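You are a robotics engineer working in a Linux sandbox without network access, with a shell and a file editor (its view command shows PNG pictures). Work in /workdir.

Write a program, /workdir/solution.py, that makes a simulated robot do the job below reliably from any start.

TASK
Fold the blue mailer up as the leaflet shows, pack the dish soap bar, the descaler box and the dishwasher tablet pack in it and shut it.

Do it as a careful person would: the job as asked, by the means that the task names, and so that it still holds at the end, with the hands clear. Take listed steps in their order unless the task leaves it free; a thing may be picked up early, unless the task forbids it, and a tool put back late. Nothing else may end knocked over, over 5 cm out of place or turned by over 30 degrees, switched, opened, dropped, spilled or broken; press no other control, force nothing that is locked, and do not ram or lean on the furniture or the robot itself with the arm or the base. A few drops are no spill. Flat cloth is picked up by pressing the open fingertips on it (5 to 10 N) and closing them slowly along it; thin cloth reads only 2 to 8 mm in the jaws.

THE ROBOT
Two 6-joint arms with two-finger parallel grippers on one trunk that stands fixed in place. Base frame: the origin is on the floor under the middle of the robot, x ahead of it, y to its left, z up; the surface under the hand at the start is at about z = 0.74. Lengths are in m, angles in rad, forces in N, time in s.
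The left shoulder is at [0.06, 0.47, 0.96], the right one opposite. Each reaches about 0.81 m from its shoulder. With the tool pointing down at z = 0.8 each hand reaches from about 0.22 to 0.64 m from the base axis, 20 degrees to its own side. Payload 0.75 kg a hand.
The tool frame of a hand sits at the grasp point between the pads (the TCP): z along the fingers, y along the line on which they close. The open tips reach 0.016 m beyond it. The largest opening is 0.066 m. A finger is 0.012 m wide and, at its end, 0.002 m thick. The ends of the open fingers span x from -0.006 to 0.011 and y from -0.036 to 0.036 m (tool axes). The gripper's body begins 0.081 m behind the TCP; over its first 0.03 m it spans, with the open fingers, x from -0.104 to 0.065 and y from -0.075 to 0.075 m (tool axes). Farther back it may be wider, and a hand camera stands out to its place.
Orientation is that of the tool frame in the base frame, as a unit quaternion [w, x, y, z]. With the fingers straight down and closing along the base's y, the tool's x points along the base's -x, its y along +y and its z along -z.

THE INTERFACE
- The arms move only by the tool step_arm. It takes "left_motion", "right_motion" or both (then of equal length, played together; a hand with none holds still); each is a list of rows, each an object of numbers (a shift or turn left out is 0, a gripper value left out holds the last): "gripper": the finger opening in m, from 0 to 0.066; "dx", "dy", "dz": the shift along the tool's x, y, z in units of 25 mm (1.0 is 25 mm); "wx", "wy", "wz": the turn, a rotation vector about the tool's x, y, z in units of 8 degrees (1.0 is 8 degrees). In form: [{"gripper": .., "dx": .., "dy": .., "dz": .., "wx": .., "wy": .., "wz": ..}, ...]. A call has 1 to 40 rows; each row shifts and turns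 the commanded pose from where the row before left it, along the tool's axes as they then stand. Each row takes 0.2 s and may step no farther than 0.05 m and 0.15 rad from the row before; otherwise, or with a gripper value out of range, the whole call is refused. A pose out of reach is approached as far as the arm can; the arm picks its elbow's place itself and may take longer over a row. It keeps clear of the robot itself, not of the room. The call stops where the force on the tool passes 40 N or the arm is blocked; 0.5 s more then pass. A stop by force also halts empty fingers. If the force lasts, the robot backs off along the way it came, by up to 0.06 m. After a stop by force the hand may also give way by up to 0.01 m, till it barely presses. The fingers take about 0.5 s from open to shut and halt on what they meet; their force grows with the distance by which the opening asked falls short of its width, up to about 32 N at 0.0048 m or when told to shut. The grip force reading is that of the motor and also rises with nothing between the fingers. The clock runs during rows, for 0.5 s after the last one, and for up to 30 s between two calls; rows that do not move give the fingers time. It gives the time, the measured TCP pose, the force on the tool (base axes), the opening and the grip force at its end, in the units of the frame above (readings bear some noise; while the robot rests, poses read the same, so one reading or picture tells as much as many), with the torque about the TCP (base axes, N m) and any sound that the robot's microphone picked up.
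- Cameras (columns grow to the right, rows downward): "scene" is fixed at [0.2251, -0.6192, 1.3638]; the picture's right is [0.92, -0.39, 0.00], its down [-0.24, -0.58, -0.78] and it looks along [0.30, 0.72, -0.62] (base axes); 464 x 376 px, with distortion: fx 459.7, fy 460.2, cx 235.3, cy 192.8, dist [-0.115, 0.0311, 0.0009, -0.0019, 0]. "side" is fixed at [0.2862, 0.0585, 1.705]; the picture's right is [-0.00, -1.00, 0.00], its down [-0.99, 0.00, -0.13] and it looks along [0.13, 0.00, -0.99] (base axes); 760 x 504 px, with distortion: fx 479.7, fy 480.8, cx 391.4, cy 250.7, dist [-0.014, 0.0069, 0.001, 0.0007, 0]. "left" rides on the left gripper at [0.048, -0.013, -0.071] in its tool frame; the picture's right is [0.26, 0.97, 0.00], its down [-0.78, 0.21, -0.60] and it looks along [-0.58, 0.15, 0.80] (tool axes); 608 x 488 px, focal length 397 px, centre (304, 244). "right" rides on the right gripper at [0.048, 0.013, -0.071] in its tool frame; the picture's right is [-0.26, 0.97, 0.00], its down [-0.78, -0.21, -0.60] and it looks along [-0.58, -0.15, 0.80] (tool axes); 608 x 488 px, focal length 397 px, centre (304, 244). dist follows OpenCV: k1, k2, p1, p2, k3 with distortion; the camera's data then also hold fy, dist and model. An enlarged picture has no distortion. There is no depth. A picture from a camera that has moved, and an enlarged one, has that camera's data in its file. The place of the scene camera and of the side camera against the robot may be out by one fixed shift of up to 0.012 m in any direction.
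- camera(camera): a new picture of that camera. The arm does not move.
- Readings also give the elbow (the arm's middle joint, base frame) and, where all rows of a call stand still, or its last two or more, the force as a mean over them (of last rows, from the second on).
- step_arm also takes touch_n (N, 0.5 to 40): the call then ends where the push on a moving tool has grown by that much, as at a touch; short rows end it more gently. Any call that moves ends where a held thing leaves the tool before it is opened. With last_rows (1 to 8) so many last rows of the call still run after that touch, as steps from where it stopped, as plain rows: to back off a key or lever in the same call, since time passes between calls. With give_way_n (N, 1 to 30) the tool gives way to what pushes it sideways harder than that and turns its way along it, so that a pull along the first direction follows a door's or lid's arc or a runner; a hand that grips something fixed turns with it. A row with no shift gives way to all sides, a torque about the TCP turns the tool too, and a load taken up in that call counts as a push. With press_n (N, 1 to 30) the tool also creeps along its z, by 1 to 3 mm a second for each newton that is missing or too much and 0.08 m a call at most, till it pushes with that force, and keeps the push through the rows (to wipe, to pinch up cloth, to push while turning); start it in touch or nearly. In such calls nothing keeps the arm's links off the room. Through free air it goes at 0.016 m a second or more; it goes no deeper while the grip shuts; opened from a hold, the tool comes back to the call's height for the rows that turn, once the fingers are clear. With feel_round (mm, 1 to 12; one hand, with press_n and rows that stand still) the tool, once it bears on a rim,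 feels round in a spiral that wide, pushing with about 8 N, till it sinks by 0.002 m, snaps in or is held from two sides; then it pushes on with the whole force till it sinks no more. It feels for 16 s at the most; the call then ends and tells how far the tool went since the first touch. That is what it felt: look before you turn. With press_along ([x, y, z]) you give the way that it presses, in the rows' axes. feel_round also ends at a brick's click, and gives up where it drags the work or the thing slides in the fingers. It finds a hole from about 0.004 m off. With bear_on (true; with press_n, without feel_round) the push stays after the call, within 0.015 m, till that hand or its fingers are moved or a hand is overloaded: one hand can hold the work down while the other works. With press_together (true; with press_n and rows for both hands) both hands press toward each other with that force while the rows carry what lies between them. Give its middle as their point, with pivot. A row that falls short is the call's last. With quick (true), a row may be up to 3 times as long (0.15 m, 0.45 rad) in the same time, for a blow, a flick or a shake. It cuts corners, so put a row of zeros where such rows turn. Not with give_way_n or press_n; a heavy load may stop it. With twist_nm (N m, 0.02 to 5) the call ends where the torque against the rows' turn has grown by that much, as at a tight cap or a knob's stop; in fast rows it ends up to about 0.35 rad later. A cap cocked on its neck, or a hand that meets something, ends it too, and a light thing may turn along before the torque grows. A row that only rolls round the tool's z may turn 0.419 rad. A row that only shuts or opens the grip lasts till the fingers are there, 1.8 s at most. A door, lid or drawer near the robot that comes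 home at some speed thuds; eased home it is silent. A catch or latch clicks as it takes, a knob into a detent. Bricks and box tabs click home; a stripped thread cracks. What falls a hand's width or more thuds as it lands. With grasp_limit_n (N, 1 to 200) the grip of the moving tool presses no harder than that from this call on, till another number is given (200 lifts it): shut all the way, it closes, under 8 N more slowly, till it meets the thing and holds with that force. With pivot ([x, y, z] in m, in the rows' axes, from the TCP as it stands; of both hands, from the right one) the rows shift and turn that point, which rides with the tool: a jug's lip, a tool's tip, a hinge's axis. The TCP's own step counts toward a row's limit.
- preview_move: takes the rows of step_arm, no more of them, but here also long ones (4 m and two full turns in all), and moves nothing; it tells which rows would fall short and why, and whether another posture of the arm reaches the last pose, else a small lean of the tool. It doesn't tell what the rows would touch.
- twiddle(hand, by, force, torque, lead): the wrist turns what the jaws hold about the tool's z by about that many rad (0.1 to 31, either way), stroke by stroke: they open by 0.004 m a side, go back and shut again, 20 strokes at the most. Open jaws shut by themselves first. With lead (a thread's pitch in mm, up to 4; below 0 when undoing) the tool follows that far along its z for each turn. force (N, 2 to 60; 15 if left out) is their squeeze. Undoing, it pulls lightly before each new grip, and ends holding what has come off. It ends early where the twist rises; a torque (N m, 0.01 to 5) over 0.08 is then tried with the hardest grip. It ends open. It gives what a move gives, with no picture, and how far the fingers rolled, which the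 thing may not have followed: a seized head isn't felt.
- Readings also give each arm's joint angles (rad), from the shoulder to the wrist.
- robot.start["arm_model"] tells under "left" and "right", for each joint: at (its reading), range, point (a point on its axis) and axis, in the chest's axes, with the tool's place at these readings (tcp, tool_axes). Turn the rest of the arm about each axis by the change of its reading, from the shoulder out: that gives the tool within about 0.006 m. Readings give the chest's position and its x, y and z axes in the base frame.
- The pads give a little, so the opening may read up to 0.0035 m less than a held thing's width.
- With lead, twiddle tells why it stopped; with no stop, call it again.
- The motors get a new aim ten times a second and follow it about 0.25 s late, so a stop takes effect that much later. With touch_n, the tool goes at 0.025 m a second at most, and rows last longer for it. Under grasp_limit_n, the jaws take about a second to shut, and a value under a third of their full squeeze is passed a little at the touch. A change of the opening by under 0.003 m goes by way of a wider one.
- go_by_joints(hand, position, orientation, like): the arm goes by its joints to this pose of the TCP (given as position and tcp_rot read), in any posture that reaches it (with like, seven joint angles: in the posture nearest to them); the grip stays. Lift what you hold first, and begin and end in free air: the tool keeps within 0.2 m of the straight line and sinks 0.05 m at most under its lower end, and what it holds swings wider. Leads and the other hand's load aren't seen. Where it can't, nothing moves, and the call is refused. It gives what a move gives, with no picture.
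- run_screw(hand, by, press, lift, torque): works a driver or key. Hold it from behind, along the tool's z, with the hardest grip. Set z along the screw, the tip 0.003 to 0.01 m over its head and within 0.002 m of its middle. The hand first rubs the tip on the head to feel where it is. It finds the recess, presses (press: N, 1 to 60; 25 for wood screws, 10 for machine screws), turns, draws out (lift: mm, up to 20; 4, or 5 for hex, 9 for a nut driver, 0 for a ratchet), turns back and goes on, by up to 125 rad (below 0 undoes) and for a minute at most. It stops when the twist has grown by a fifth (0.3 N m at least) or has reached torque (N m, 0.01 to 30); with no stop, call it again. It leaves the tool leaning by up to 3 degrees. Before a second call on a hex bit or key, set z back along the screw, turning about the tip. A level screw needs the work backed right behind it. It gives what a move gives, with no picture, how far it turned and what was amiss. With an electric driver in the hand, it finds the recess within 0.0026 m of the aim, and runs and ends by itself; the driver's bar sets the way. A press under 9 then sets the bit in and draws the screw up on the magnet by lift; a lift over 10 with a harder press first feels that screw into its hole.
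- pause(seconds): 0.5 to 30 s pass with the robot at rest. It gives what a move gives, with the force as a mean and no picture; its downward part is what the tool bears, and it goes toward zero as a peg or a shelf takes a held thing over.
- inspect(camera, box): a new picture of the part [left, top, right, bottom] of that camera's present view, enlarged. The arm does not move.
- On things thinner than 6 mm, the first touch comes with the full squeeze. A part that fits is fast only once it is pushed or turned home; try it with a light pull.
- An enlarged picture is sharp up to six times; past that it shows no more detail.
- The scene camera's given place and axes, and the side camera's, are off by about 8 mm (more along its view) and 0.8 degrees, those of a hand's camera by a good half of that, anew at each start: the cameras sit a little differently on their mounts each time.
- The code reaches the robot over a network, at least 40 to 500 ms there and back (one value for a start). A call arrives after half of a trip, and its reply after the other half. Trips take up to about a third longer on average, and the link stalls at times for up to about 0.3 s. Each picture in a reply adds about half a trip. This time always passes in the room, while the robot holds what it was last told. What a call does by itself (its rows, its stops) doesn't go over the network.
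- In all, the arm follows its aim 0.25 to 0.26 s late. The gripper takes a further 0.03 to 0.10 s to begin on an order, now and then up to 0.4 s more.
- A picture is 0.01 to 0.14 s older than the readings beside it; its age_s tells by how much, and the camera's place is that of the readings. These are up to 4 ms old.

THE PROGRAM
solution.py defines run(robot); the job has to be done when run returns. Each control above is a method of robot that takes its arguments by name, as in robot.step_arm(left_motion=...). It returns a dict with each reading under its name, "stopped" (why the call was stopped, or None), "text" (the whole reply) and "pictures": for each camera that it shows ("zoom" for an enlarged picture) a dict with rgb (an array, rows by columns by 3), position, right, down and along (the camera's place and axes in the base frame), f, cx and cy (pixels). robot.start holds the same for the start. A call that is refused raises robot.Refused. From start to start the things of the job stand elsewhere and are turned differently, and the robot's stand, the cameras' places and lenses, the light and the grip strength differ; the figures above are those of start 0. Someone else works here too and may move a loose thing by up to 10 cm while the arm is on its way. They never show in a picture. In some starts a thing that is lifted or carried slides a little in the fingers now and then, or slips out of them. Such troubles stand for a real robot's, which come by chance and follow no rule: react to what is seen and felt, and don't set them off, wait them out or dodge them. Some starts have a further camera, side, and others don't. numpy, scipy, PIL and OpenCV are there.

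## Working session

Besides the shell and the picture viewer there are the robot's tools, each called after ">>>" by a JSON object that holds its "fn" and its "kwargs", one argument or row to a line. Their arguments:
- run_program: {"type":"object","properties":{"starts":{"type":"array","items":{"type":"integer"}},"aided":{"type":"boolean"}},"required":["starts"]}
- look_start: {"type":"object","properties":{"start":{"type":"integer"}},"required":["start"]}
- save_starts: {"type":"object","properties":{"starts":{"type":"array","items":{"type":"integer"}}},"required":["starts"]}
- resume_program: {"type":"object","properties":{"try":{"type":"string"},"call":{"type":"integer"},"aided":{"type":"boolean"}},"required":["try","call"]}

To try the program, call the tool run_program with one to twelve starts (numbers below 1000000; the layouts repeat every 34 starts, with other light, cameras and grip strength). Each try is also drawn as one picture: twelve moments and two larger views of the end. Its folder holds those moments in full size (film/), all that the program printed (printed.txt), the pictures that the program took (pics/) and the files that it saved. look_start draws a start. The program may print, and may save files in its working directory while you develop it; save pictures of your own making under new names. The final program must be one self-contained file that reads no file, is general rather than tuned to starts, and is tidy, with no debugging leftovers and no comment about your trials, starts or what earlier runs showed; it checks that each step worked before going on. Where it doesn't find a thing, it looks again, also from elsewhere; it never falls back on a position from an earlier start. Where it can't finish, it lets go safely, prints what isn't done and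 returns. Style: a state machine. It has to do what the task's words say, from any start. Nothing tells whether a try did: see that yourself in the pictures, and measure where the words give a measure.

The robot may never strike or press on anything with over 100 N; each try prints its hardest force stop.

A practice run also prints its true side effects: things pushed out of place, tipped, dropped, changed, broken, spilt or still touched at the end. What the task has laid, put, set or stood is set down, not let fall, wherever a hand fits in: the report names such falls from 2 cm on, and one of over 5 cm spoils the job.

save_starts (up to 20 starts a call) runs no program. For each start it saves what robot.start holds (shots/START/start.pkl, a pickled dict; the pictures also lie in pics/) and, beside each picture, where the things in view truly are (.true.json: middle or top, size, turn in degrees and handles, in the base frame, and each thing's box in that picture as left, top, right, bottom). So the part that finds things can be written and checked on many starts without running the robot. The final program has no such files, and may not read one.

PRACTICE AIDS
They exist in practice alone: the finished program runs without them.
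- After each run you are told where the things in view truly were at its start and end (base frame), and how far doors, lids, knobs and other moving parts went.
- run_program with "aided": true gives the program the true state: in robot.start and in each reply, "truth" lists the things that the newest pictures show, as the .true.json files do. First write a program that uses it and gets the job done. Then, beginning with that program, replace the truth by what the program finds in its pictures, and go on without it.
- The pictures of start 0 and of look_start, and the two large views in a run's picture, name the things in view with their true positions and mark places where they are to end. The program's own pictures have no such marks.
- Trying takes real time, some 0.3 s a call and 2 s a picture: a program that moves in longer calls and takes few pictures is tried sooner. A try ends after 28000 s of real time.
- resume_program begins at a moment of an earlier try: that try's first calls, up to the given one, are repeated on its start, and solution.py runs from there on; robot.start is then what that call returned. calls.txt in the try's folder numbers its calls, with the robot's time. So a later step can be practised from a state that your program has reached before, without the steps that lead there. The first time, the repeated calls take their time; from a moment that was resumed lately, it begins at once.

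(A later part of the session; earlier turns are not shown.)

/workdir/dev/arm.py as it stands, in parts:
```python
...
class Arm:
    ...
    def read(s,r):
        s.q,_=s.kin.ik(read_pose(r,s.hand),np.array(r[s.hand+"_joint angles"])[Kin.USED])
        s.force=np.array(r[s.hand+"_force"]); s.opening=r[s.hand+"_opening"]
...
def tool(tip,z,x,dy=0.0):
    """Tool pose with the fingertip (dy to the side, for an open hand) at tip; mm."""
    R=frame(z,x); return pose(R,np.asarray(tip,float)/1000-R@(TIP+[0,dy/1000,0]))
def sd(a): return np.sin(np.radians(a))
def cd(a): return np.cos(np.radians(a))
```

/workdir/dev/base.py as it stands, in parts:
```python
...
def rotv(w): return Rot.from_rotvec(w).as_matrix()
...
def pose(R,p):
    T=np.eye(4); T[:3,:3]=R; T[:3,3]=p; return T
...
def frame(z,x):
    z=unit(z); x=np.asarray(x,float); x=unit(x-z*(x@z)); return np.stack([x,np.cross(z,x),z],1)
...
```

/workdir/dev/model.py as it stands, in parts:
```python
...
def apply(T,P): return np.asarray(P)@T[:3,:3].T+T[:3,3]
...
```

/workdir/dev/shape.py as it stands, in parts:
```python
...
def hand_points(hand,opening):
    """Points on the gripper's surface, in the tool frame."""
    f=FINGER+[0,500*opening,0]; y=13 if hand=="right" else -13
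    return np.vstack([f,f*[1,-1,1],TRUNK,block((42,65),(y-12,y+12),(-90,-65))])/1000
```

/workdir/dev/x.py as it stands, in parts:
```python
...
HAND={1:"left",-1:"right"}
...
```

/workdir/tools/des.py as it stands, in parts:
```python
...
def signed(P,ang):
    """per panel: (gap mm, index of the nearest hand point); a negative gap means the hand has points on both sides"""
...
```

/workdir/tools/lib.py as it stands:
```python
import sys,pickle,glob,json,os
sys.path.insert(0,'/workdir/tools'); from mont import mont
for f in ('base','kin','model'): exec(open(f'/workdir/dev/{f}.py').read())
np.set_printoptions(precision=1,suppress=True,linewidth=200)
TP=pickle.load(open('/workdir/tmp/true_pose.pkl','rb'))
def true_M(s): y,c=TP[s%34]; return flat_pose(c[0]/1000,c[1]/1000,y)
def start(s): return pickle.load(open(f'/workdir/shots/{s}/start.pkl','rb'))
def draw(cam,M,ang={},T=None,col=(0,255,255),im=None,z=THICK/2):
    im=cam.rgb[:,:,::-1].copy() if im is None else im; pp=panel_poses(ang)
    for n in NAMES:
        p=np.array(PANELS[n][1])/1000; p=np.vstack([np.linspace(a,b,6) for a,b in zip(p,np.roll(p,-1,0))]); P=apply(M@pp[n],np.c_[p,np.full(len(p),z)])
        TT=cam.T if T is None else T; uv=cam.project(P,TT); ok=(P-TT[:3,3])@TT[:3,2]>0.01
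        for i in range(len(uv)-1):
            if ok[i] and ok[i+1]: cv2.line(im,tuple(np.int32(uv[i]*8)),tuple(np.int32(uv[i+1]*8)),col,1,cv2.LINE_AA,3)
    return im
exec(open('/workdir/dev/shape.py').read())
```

>>> {"fn": "resume_program", "kwargs": {
  "try": "021_start22",
  "call": 19,
  "aided": true
}}

```text
start 22: the program ran to its end; ended at 114 s after 76 calls; force stops 0; side effects: parcel left side is still touched; picture: runs/045_start22/film.png
truly, at the start (base frame, m): blue mailer middle [0.305, 0.025, 0.741], turned -91.0 degrees; dish soap bar middle [0.287, 0.337, 0.749], turned -31.0 degrees; blue mailer inside top [0.309, 0.025, 0.743], turned -91.0 degrees; descaler box middle [0.521, 0.192, 0.748], turned -110.0 degrees; dishwasher tablet pack middle [0.476, -0.189, 0.748], turned -54.0 degrees; vent tube middle [0.442, 0.425, 0.8], turned -90.0 degrees; vent tube middle [0.372, 0.425, 0.8], turned -90.0 degrees; vent tube middle [0.512, 0.425, 0.8], turned -90.0 degrees; blue mailer right wall top middle [0.303, -0.125, 0.741], turned to -0.0 degrees (shut 90.0, open 0.0); blue mailer right outer wall middle [0.304, -0.09, 0.741], turned to -0.0 degrees (shut 90.0, open 0.0); blue mailer right back ear middle [0.379, -0.075, 0.741], turned to 0.0 degrees (shut 90.0, open 0.0); blue mailer right inner wall middle [0.303, -0.159, 0.741], turned to -0.0 degrees (shut 90.0, open 0.0); blue mailer right front ear middle [0.229, -0.074, 0.741], turned to -0.0 degrees (shut 90.0, open 0.0); blue mailer right lid wing middle [0.456, -0.071, 0.741], turned to 0.0 degrees (shut 90.0, open 0.0); blue mailer back wall middle [0.382, 0.024, 0.741], turned to -0.0 degrees (shut 90.0, open 0.0); blue mailer front wall middle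 [0.228, 0.026, 0.741], turned to 0.0 degrees (shut 90.0, open 0.0)
truly, at the end (base frame, m): blue mailer middle [0.357, 0.028, 0.742], turned -92.0 degrees; dish soap bar middle [0.287, 0.337, 0.749], turned -31.0 degrees; blue mailer inside top [0.361, 0.028, 0.743], turned -92.0 degrees; descaler box middle [0.521, 0.197, 0.748], turned -110.0 degrees; dishwasher tablet pack middle [0.258, -0.302, 0.748], turned 0.0 degrees; blue mailer left wall top middle [0.361, 0.178, 0.741], turned to 1.9 degrees (shut 90.0, open 0.0); blue mailer left outer wall middle [0.36, 0.143, 0.741], turned to -0.2 degrees (shut 90.0, open 0.0); blue mailer left inner wall middle [0.362, 0.212, 0.742], turned to -0.0 degrees (shut 90.0, open 0.0); blue mailer left back ear middle [0.411, 0.126, 0.771], turned to -1.0 degrees (shut 90.0, open 0.0); blue mailer left front ear middle [0.294, 0.129, 0.764], turned to 0.0 degrees (shut 90.0, open 0.0); blue mailer right lid wing middle [0.417, -0.069, 0.846], turned to 0.1 degrees (shut 90.0, open 0.0); blue mailer left lid wing middle [0.423, 0.121, 0.846], turned to -0.1 degrees (shut 90.0, open 0.0); blue mailer back wall middle [0.409, 0.026, 0.773], turned to 77.8 degrees (shut 90.0, open 0.0); blue mailer right back ear middle [0.404, -0.073, 0.771], turned to 5.0 degrees (shut 90.0, open 0.0); blue mailer front wall middle [0.29, 0.03, 0.765], turned to 48.2 degrees (shut 90.0, open 0.0); blue mailer lid middle [0.42, 0.026, 0.847], turned to 5.7 degrees (shut 90.0, open 0.0)
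truly, parts that move: blue mailer right wall top turns from 90 (shut) to 0 (open) degrees: -0 at the start, -0 to 0.7 on the way, 0.6 at the end; blue mailer right outer wall turns from 90 (shut) to 0 (open) degrees: -0 at the start, -0 to 0.2 on the way, 0.1 at the end; blue mailer right back ear turns from 90 (shut) to 0 (open) degrees: 0 at the start, 0 to 41 on the way, 5 at the end; blue mailer right inner wall turns from 90 (shut) to 0 (open) degrees: -0 at the start, -0 to -0 on the way, -0 at the end; blue mailer right front ear turns from 90 (shut) to 0 (open) degrees: -0 at the start, -0 to 33.5 on the way, 14.2 at the end; blue mailer right lid wing turns from 90 (shut) to 0 (open) degrees: 0 at the start, 0 to 0.1 on the way, 0.1 at the end; blue mailer back wall turns from 90 (shut) to 0 (open) degrees: -0 at the start, -0 to 98.5 on the way, 77.8 at the end; blue mailer front wall turns from 90 (shut) to 0 (open) degrees: 0 at the start, 0 to 88.7 on the way, 48.2 at the end
home [0.361, 0.026, 0.741] -91.0
pried L 8 4 6 / 0 -2 22 R -74 -111 26 / 0 -3 -3 | M[0 1 1] y-1 t0 Rfront ear=34
  down [-71.4 124.1   0.5] push [-72.5 119.6   0.5] [ -1.  -12.9   8.6] top [-73.6 110.6  25.6] [ 0.2 -3.  -2.7] probe [-71.8 109.8   3.8] [-1.9 -2.4  1.2]
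wedged L 8 4 5 / -1 -2 21 R -99 -74 1 / -1 -6 0 | M[0 1 1] y-1 t0 Rfront ear=28 front=6
heaved L 8 4 5 / 1 -2 21 R -54 -77 45 / -5 -3 -3 | M[0 1 1] y-1 t0 Rfront ear=24 front=89
off L 9 5 6 / -2 -0 22 R -91 -144 23 / 1 2 -4 | M[0 1 1] y-1 t0 Rfront ear=14 front=49
home [0.361, 0.028, 0.741] -91.0
pried L 9 3 6 / -1 -1 21 R 72 -111 27 / -0 -6 1 | M[0 0 1] y-1 t0 Rback ear=41 Rfront ear=14 front=49
  down [ 73.3 125.    0.3] push [ 72.1 120.7   0.7] [ -0.6 -12.4   5.2] top [ 71.9 111.   27.3] [-0.1 -6.4  0.7] probe [ 72.1 109.5   5.4] [-2.6 -3.3  1. ]
wedged L 9 4 6 / -1 1 23 R 97 -77 1 / -4 -11 0 | M[1 1 1] y0 t0 Rback ear=33 Rfront ear=14 back=3 front=48 lid=-3
heaved L 9 4 6 / -1 -1 21 R 73 -78 37 / 6 -0 -7 | M[1 2 2] y0 t0 Rback ear=26 Rfront ear=14 back=62 front=48
off L 9 4 6 / -0 0 22 R 96 -145 16 / 4 2 -2 | M[1 2 1] y0 t0 Rback ear=18 Rfront ear=14 back=29 front=48
home [0.361, 0.028, 0.742] -90.0
a65 L 3 137 6 / 2 -3 26 R 125 -53 137 / 6 2 -3 | Louter=3 Ltop=2 M[-1  1  6] y0 t3 Rback ear=18 back=58 lid=6
a105 L 3 137 6 / 2 -2 25 R 19 -54 155 / 4 1 -2 | Louter=3 Ltop=2 M[-1  0  6] y0 t3 Rback ear=18 back=98 lid=7
a143 L 3 137 6 / 0 -4 25 R -69 -51 102 / 2 0 2 | Lback ear=-2 Ltop=2 M[-3  0  4] y-1 t2 Rfront ear=14 front=48 lid=15
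a150 L 3 137 6 / 0 -2 26 R -78 -53 86 / 2 -1 3 | Lback ear=-2 Ltop=2 M[-4  0  2] y-1 t0 Rfront ear=14 front=48 lid=19
off L 3 137 6 / 2 -2 26 R 106 -159 146 / 4 2 -3 | Ltop=2 M[-4  0  2] y-2 t0 Rback ear=5 back=78 front=48 lid=6
off L 3 137 6 / 2 -2 26 R 106 -159 146 / 4 2 -3 | Ltop=2 M[-4  0  2] y-2 t0 Rback ear=5 back=78 front=48 lid=6
marks {'front1': 19, 'back1': 49, 'back2': 72, 'end': 95}
```

```bash
cd /workdir
cat > tmp/t.py <<'E'
exec(open('/workdir/tools/des.py').read())
s=open('/workdir/dev/x.py').read(); exec(s[s.index('HAND={1'):])
W=pose(np.eye(3),[0.361,0.0,0.74])
def slant(k,tip,e,lean,flip,roll=0):
    d=cd(lean)*np.array([0,-k*cd(e),-sd(e)])+[sd(lean),0,0]; R=frame(d,[-flip,0,0])@rotv([0,0,np.radians(k*roll)]); return tool(tip,d,R[:,0])
def earpt(k,s,a,f,rw,rho=32,off=4):
    w=np.array([s*cd(a),0,sd(a)]); n=np.array([-s*sd(a),0,cd(a)]); y=np.array([0,k,0.])
    return np.array([s*45.55,k*79.9,1.4])+rw*w+rho*(cd(f)*y+sd(f)*n)-off*(-sd(f)*y+cd(f)*n)
res=[]
for flip in (1,-1):
 for e in (25,33,42):
  for lean in (-8,0,12,25,40):
   for roll in (0,40,-40):
    o=[]
    for k in (-1,1):
      h=HAND[k]; L=hand_points(h,0); g=99; tab=99; oth=99
      for f in (-20,30,70,110,150):
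        P=apply(slant(k,earpt(k,1,82,f,26),e,lean,flip,roll),L); sg=signed(P,{'back':82,'lid':10,'front':84,h+' back ear':max(f,0),h+' front ear':86})
        g=min(g,sg[h+' wing'][0],sg['lid'][0]); tab=min(tab,P[:,2].min()*1000); oth=min(oth,sg[h+' front ear'][0],sg['front'][0])
      o+=[g,tab,oth]
    res.append((min(o[0],o[3],o[1]-3,o[2],o[5]),flip,e,lean,roll,np.round(o)))
for r in sorted(res,key=lambda r:-r[0])[:14]: print(r)
E
python3 tmp/t.py
```

```text
(np.float64(7.648632316257501), -1, 33, 12, 0, array([14., 11.,  9., 14., 11.,  9.]))
(np.float64(6.576003045811115), 1, 33, 12, 0, array([ 7., 13., 14.,  7., 13., 14.]))
(np.float64(6.3130752398773815), 1, 42, 12, 0, array([ 6., 23., 14.,  6., 23., 14.]))
(np.float64(5.570137567122466), -1, 42, 12, 0, array([ 6., 23.,  9.,  6., 23.,  9.]))
(np.float64(4.4335797556664245), 1, 33, 25, 0, array([16.,  7.,  8., 16.,  7.,  8.]))
(np.float64(3.5231824238099447), 1, 42, 25, 0, array([ 4., 22.,  7.,  4., 22.,  7.]))
(np.float64(3.443229667227485), 1, 25, 0, 40, array([ 3.,  7., 15.,  3.,  7., 15.]))
(np.float64(3.1267348539392152), 1, 33, 25, 40, array([ 8., 21.,  3.,  8., 21.,  3.]))
(np.float64(2.0887594082634897), 1, 25, 12, 40, array([ 2., 10., 10.,  2., 10., 10.]))
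(np.float64(1.8352977619836601), -1, 33, 0, 40, array([ 2.,  7., 13.,  2.,  7., 13.]))
(np.float64(1.6084206060116664), 1, 25, -8, 40, array([ 2.,  5., 18.,  2.,  5., 18.]))
(np.float64(1.1447259714629785), 1, 42, 25, 40, array([ 4., 21.,  1.,  4., 21.,  1.]))
(np.float64(0.46318869915928046), -1, 33, 25, 0, array([22.,  4.,  0., 22.,  4.,  0.]))
(np.float64(0.18858361180343763), 1, 42, 25, -40, array([ 4., 20.,  0.,  4., 20.,  0.]))
```

```bash
cd /workdir; ls; ls dev tools tmp; wc -l dev/*.py tools/*.py
```

```text
dev
pics
runs
shots
solution.py
start0
tmp
tools
dev:
arm.py
base.py
e1.py
e10.py
e11.py
e12.py
e13.py
e14.py
e15.py
e16.py
e17.py
e18.py
e19.py
e2.py
e3.py
e4.py
e5.py
e6.py
e7.py
e8.py
e9.py
kin.py
model.py
shape.py
x.py

tmp:
a.png
an8.py
b.png
id.pkl
log.pkl
marks.pkl
ov0.png
ov1.png
ov2.png
rect.pkl
t.py
true_pose.pkl

tools:
des.py
dry.py
geo.py
lib.py
mk.py
mont.py
ov.py
plot.py
show.py
  122 dev/arm.py
   47 dev/base.py
   15 dev/e1.py
   17 dev/e10.py
    9 dev/e11.py
   10 dev/e12.py
   53 dev/e13.py
   17 dev/e14.py
   43 dev/e15.py
   66 dev/e16.py
   61 dev/e17.py
   62 dev/e18.py
   14 dev/e19.py
    9 dev/e2.py
   11 dev/e3.py
   20 dev/e4.py
   17 dev/e5.py
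   20 dev/e6.py
   19 dev/e7.py
   22 dev/e8.py
   20 dev/e9.py
   27 dev/kin.py
   83 dev/model.py
   16 dev/shape.py
  199 dev/x.py
   28 tools/des.py
   43 tools/dry.py
   21 tools/geo.py
   16 tools/lib.py
   11 tools/mk.py
   14 tools/mont.py
   16 tools/ov.py
    9 tools/plot.py
    8 tools/show.py
 1165 total
```

```bash
cd /workdir; cat dev/base.py dev/kin.py dev/arm.py
```

```text
import numpy as np, cv2, json, pickle, time
from scipy.spatial.transform import Rotation as Rot
HANDS=("left","right")
def unit(v):
    v=np.asarray(v,float); return v/np.linalg.norm(v)
def rotv(w): return Rot.from_rotvec(w).as_matrix()
def logr(R): return Rot.from_matrix(R).as_rotvec()
def pose(R,p):
    T=np.eye(4); T[:3,:3]=R; T[:3,3]=p; return T
def inv(T): return pose(T[:3,:3].T,-T[:3,:3].T@T[:3,3])
def read_pose(r,h):
    q=r[h+"_tcp_rot"]; return pose(Rot.from_quat([q[1],q[2],q[3],q[0]]).as_matrix(),r[h+"_position"])
def frame(z,x):
    z=unit(z); x=np.asarray(x,float); x=unit(x-z*(x@z)); return np.stack([x,np.cross(z,x),z],1)
def blend(A,B,s): return pose(A[:3,:3]@rotv(s*logr(A[:3,:3].T@B[:3,:3])),A[:3,3]+s*(B[:3,3]-A[:3,3]))
def line(A,B,step=0.03,turn=0.13):
    n=int(np.ceil(max(np.linalg.norm(B[:3,3]-A[:3,3])/step,np.linalg.norm(logr(A[:3,:3].T@B[:3,:3]))/turn,1)))
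    return [blend(A,B,(i+1)/n) for i in range(n)]
class Raw:
    def __init__(s,robot):
        s.robot=robot; s.r=robot.start; s.cmd={h:read_pose(s.r,h) for h in HANDS}; s.log=[]
    def play(s,paths,grip={},**kw):
        n=max(len(p) for p in paths.values()); rows={}
        for h,p in paths.items():
            p=list(p)+[p[-1]]*(n-len(p)); out=[]; A=s.cmd[h]
            for B in p:
                D=inv(A)@B; d=D[:3,3]/0.025; w=logr(D[:3,:3])/np.radians(8)
                out.append(dict(zip(("dx","dy","dz","wx","wy","wz"),map(float,[*d,*w])))); A=B
            if h in grip: out[0]["gripper"]=grip[h]
            rows[h+"_motion"]=out; s.cmd[h]=A
        for i in range(0,n,40):
            s.r=s.robot.step_arm(**{k:v[i:i+40] for k,v in rows.items()},**kw)
            if s.r["stopped"]: print("STOP",s.r["stopped"]); break
        s.log.append(dict(cmd=dict(s.cmd),r={k:v for k,v in s.r.items() if k!="pictures"}))
        return s.r
    def go(s,step=0.04,grip={},opts={},**t):
        return s.play({h:line(s.cmd[h],T,step) for h,T in t.items()},grip,**opts)
    def pic(s,cam,box=None):
        r=s.robot.camera(camera=cam) if box is None else s.robot.inspect(camera=cam,box=box)
        p=r["pictures"][cam if box is None else "zoom"]
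        s.log.append(dict(cam=cam,pic=p,cmd=dict(s.cmd),r={k:v for k,v in s.r.items() if k!="pictures"},truth=r.get("truth")))
        return p
    def save(s): pickle.dump(s.log,open("log.pkl","wb"))
def boxof(c,P,half):
    P=np.asarray(P)-c["position"]; z=P@c["along"]; u=P@c["right"]/z*c["f"]+c["cx"]; v=P@c["down"]/z*c["f"]+c["cy"]; k=half/z*c["f"]
    a=c["rgb"].shape[1]/c["rgb"].shape[0]
    return [int(u-k*a),int(v-k),int(u+k*a),int(v+k)]
class Kin:
    """Forward and inverse kinematics of one arm, from the model that the robot gives."""
    USED=[0,1,3,4,5,6]
    def __init__(s,start,hand):
        m=start["arm_model"][hand]; C=np.array(start["chest axes"],float).T; c=np.array(start["chest position"],float)
        pick=lambda k: np.array(m[k],float)[s.USED]
        s.at,s.range=pick("at"),pick("range")
        s.point=pick("point")@C.T+c; s.axis=pick("axis")@C.T; s.axis/=np.linalg.norm(s.axis,axis=1)[:,None]
        s.tool=pose(Rot.from_matrix(C@np.array(m["tool_axes"]).T).as_matrix(),C@m["tcp"]+c)
        s.K=np.array([[[0,-z,y],[z,0,-x],[-y,x,0]] for x,y,z in s.axis]); s.KK=s.K@s.K
    def chain(s,q):
        d=(q-s.at)[:,None,None]; Rs=np.eye(3)+np.sin(d)*s.K+(1-np.cos(d))*s.KK
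        R,p=np.eye(3),np.zeros(3); pts=[]; axs=[]
        for Ri,c,a in zip(Rs,s.point,s.axis):
            pts.append(R@c+p); axs.append(R@a); p=p+R@(c-Ri@c); R=R@Ri
        return pose(R,p)@s.tool,np.array(pts),np.array(axs)
    def fk(s,q): return s.chain(q)[0]
    def jac(s,q):
        T,pts,axs=s.chain(q); return T,np.vstack([np.cross(axs,T[:3,3]-pts).T,axs.T])
    def ik(s,T,q,n=30):
        q=np.array(q,float)
        for _ in range(n):
            A,J=s.jac(q); e=np.r_[T[:3,3]-A[:3,3],logr(T[:3,:3]@A[:3,:3].T)]
            if np.abs(e).max()<2e-5: break
            d=np.linalg.solve(J.T@J+1e-5*np.eye(6),J.T@e); q=q+d*min(1,0.4/np.abs(d).max())
        return q,np.abs(e).max()
    def margin(s,q): return min((q-s.range[:,0]).min(),(s.range[:,1]-q).min())
LAG=np.radians([0.25,0.27,0.24,0.12,0.15,0.3]); SAG=np.radians([0,1.0,0.98,3.5,0.7,0])
STIFF=np.array([45,265,227,12,60,12.])
class Arm:
    """One arm: what it reads, where it truly is and what it was last told."""
    def __init__(s,start,hand):
        s.hand=hand; s.kin=Kin(start,hand); s.off=np.zeros(6); s.gain=np.zeros(6); s.mount=np.eye(4); s.mid=np.radians([50,25,110,0,45,0])
        s.read(start); s.resync()
    def read(s,r):
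        s.q,_=s.kin.ik(read_pose(r,s.hand),np.array(r[s.hand+"_joint angles"])[Kin.USED])
        s.force=np.array(r[s.hand+"_force"]); s.opening=r[s.hand+"_opening"]
    def resync(s): s.qc=s.q.copy(); s.qd=s.q.copy(); s.side=np.zeros(6); s.trim=np.zeros(6); s.load=np.zeros(3)
    def real(s,q): return q+s.off+s.gain*(q-s.mid)
    def at(s,q): return s.kin.fk(s.real(q))
    @property
    def T(s): return s.at(s.q)
    @property
    def aim(s): return s.at(s.qd)
    def solve(s,T,q):
        r,e=s.kin.ik(T,s.real(q)); return (r-s.off+s.gain*s.mid)/(1+s.gain),e
    def joints(s,path):
        q=s.qd; out=[]
        for T in path:
            q,e=s.solve(T,q)
            if e>1e-3 or s.kin.margin(q)<0.03: raise RuntimeError(f"{s.hand} out of reach {np.round(T[:3,3],3)} {np.degrees(q).round()}")
            out.append(q)
        return out
    def order(s,q):
        T,pts,axs=s.kin.chain(q); lever=lambda p:np.cross(axs,p-pts)
        weight=0.6*lever(pts[2])[:,2]*(np.arange(6)<2)+1.12*lever(pts[4])[:,2]*(np.arange(6)<3)+lever(apply(T,[-0.05,0,-0.12]))[:,2]
        give=SAG*weight+lever(T[:3,3])@s.load/STIFF
        return q+give+s.side*(LAG+0.41*np.abs(SAG*weight)*(np.arange(6)<3))+s.trim
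    def rows(s,qs,load=None):
        out=[]; f0=s.load; f1=f0 if load is None else np.asarray(load,float); A=s.kin.fk(s.qc)
        for i,q in enumerate(qs):
            s.side=np.clip(s.side+(q-s.qd)/0.002,-1,1); s.qd=q; s.load=f0+(f1-f0)*(i+1)/len(qs)
            s.qc=s.order(q)
            B=s.kin.fk(s.qc); D=inv(A)@B; A=B
            out.append(dict(zip(("dx","dy","dz","wx","wy","wz"),map(float,[*D[:3,3]/0.025,*logr(D[:3,:3])/np.radians(8)]))))
        return out
def dense(qs,arm,step,turn):
    out=[]; a=arm.qd
    for b in qs:
        n=max(1,int(np.ceil(np.abs(b-a).max()/0.22)))
        while True:
            part=[a+(b-a)*i/n for i in range(n+1)]; Ts=[arm.kin.fk(q) for q in part]; Ds=[inv(A)@B for A,B in zip(Ts,Ts[1:])]
            over=max(max(np.linalg.norm(D[:3,3])/step,np.linalg.norm(logr(D[:3,:3]))/turn) for D in Ds)
            if over<=1.02: break
            n=max(n+1,int(n*over))
        out+=part[1:]; a=b
    return out
class Body:
    def __init__(s,robot):
        s.robot=robot; s.r=robot.start; s.arm={h:Arm(robot.start,h) for h in HANDS}; s.log=[]
    def take(s,r):
        s.r=r
        for a in s.arm.values(): a.read(r)
        for k in r:
            if "sound" in k or "hear" in k: print("SOUND",k,r[k])
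    def run(s,qs,grip={},load={},step=0.03,turn=0.11,**kw):
        qs={h:dense(v,s.arm[h],step,turn) for h,v in qs.items()}; n=max(map(len,qs.values())); rows={}
        for h,v in qs.items():
            rows[h+"_motion"]=s.arm[h].rows(v+[v[-1]]*(n-len(v)),load.get(h))
            if isinstance(grip.get(h),tuple):
                last,end=grip[h]
                for row,g in zip(rows[h+"_motion"],np.linspace(last,end,len(v)+1)[1:]):
                    if g==end or (abs(g-last)>=0.0032 and abs(g-end)>=0.0032): row["gripper"]=last=float(g)
            elif h in grip: rows[h+"_motion"][0]["gripper"]=grip[h]
        for i in range(0,n,40):
            s.take(s.robot.step_arm(**{k:v[i:i+40] for k,v in rows.items()},**kw))
            if s.r["stopped"]:
                print("STOP",s.r["stopped"])
                for a in s.arm.values(): a.resync()
                if "held thing" in s.r["stopped"]: break
                raise RuntimeError("stopped")
        s.log.append(dict(q={h:(a.q,a.qd,a.qc) for h,a in s.arm.items()},r={k:v for k,v in s.r.items() if k!="pictures"}))
    def move(s,paths,step=0.02,**kw):
        qs={}
        for h,p in paths.items():
            a=s.arm[h]; A=a.aim; full=[]
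            for B in (p if isinstance(p,list) else [p]): full+=line(A,B,step,0.1); A=B
            qs[h]=a.joints(full)
        s.run(qs,**kw)
    def swing(s,targets,**kw):
        qs={}
        for h,T in targets.items():
            a=s.arm[h]; qs[h]=[best_joints(a,T)]
        s.run(qs,**kw)
    def anchor(s,h,q):
        a=s.arm[h]; a.resync(); qc=a.order(q); T=a.kin.fk(qc); x,y,z,w=Rot.from_matrix(T[:3,:3]).as_quat()
        s.take(s.robot.go_by_joints(hand=h,position=list(map(float,T[:3,3])),orientation=[w,x,y,z],like=list(map(float,np.insert(qc,2,0)))))
        a.qc=qc; a.qd=q.copy()
    def learn(s,*hands):
        for h in hands:
            a=s.arm[h]; a.trim=a.trim+np.where(np.abs(a.side)>0.9,0.5*(a.qd-a.q),0)
    def settle(s,*hands,n=2,tol=0.001):
        for _ in range(n):
            todo=[h for h in hands if np.linalg.norm(s.arm[h].T[:3,3]-s.arm[h].aim[:3,3])>tol]
            if not todo: break
            for h in todo:
                a=s.arm[h]; e=a.qd-a.q; s.learn(h); a.side=np.where(np.abs(e)>0.001,np.sign(e),0)
            s.run({h:[s.arm[h].qd] for h in todo})
    def pic(s,cam,box=None,label=""):
        r=s.robot.camera(camera=cam) if box is None else s.robot.inspect(camera=cam,box=box)
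        p=r["pictures"][cam if box is None else "zoom"]
        s.log.append(dict(cam=cam,pic=p,label=label,T={h:a.T for h,a in s.arm.items()},q={h:(a.q,a.qd,a.qc) for h,a in s.arm.items()},g={h:a.opening for h,a in s.arm.items()},truth=r.get("truth")))
        return p
    def save(s): pickle.dump(s.log,open("log.pkl","wb"))
def best_joints(a,T):
    best=None
    for roll in (0,1.3,-1.3):
        for spin in (0,2,-2):
            q,e=a.solve(T,np.array([0.9,0.4,1.8,roll,0.9,spin]))
            if q[4]<0: q=q+[0,0,0,np.pi,-2*q[4],np.pi]
            q[[3,5]]=(q[[3,5]]+np.pi)%(2*np.pi)-np.pi; q,e=a.solve(T,q)
            if e<1e-3 and a.kin.margin(q)>0.03: return q
    raise RuntimeError(f"{a.hand} cannot reach {np.round(T[:3,3],3)} {np.degrees(q).round()}")
TIP=np.array([0.0035,0,0.016])
def tool(tip,z,x,dy=0.0):
    """Tool pose with the fingertip (dy to the side, for an open hand) at tip; mm."""
    R=frame(z,x); return pose(R,np.asarray(tip,float)/1000-R@(TIP+[0,dy/1000,0]))
def sd(a): return np.sin(np.radians(a))
def cd(a): return np.cos(np.radians(a))
```

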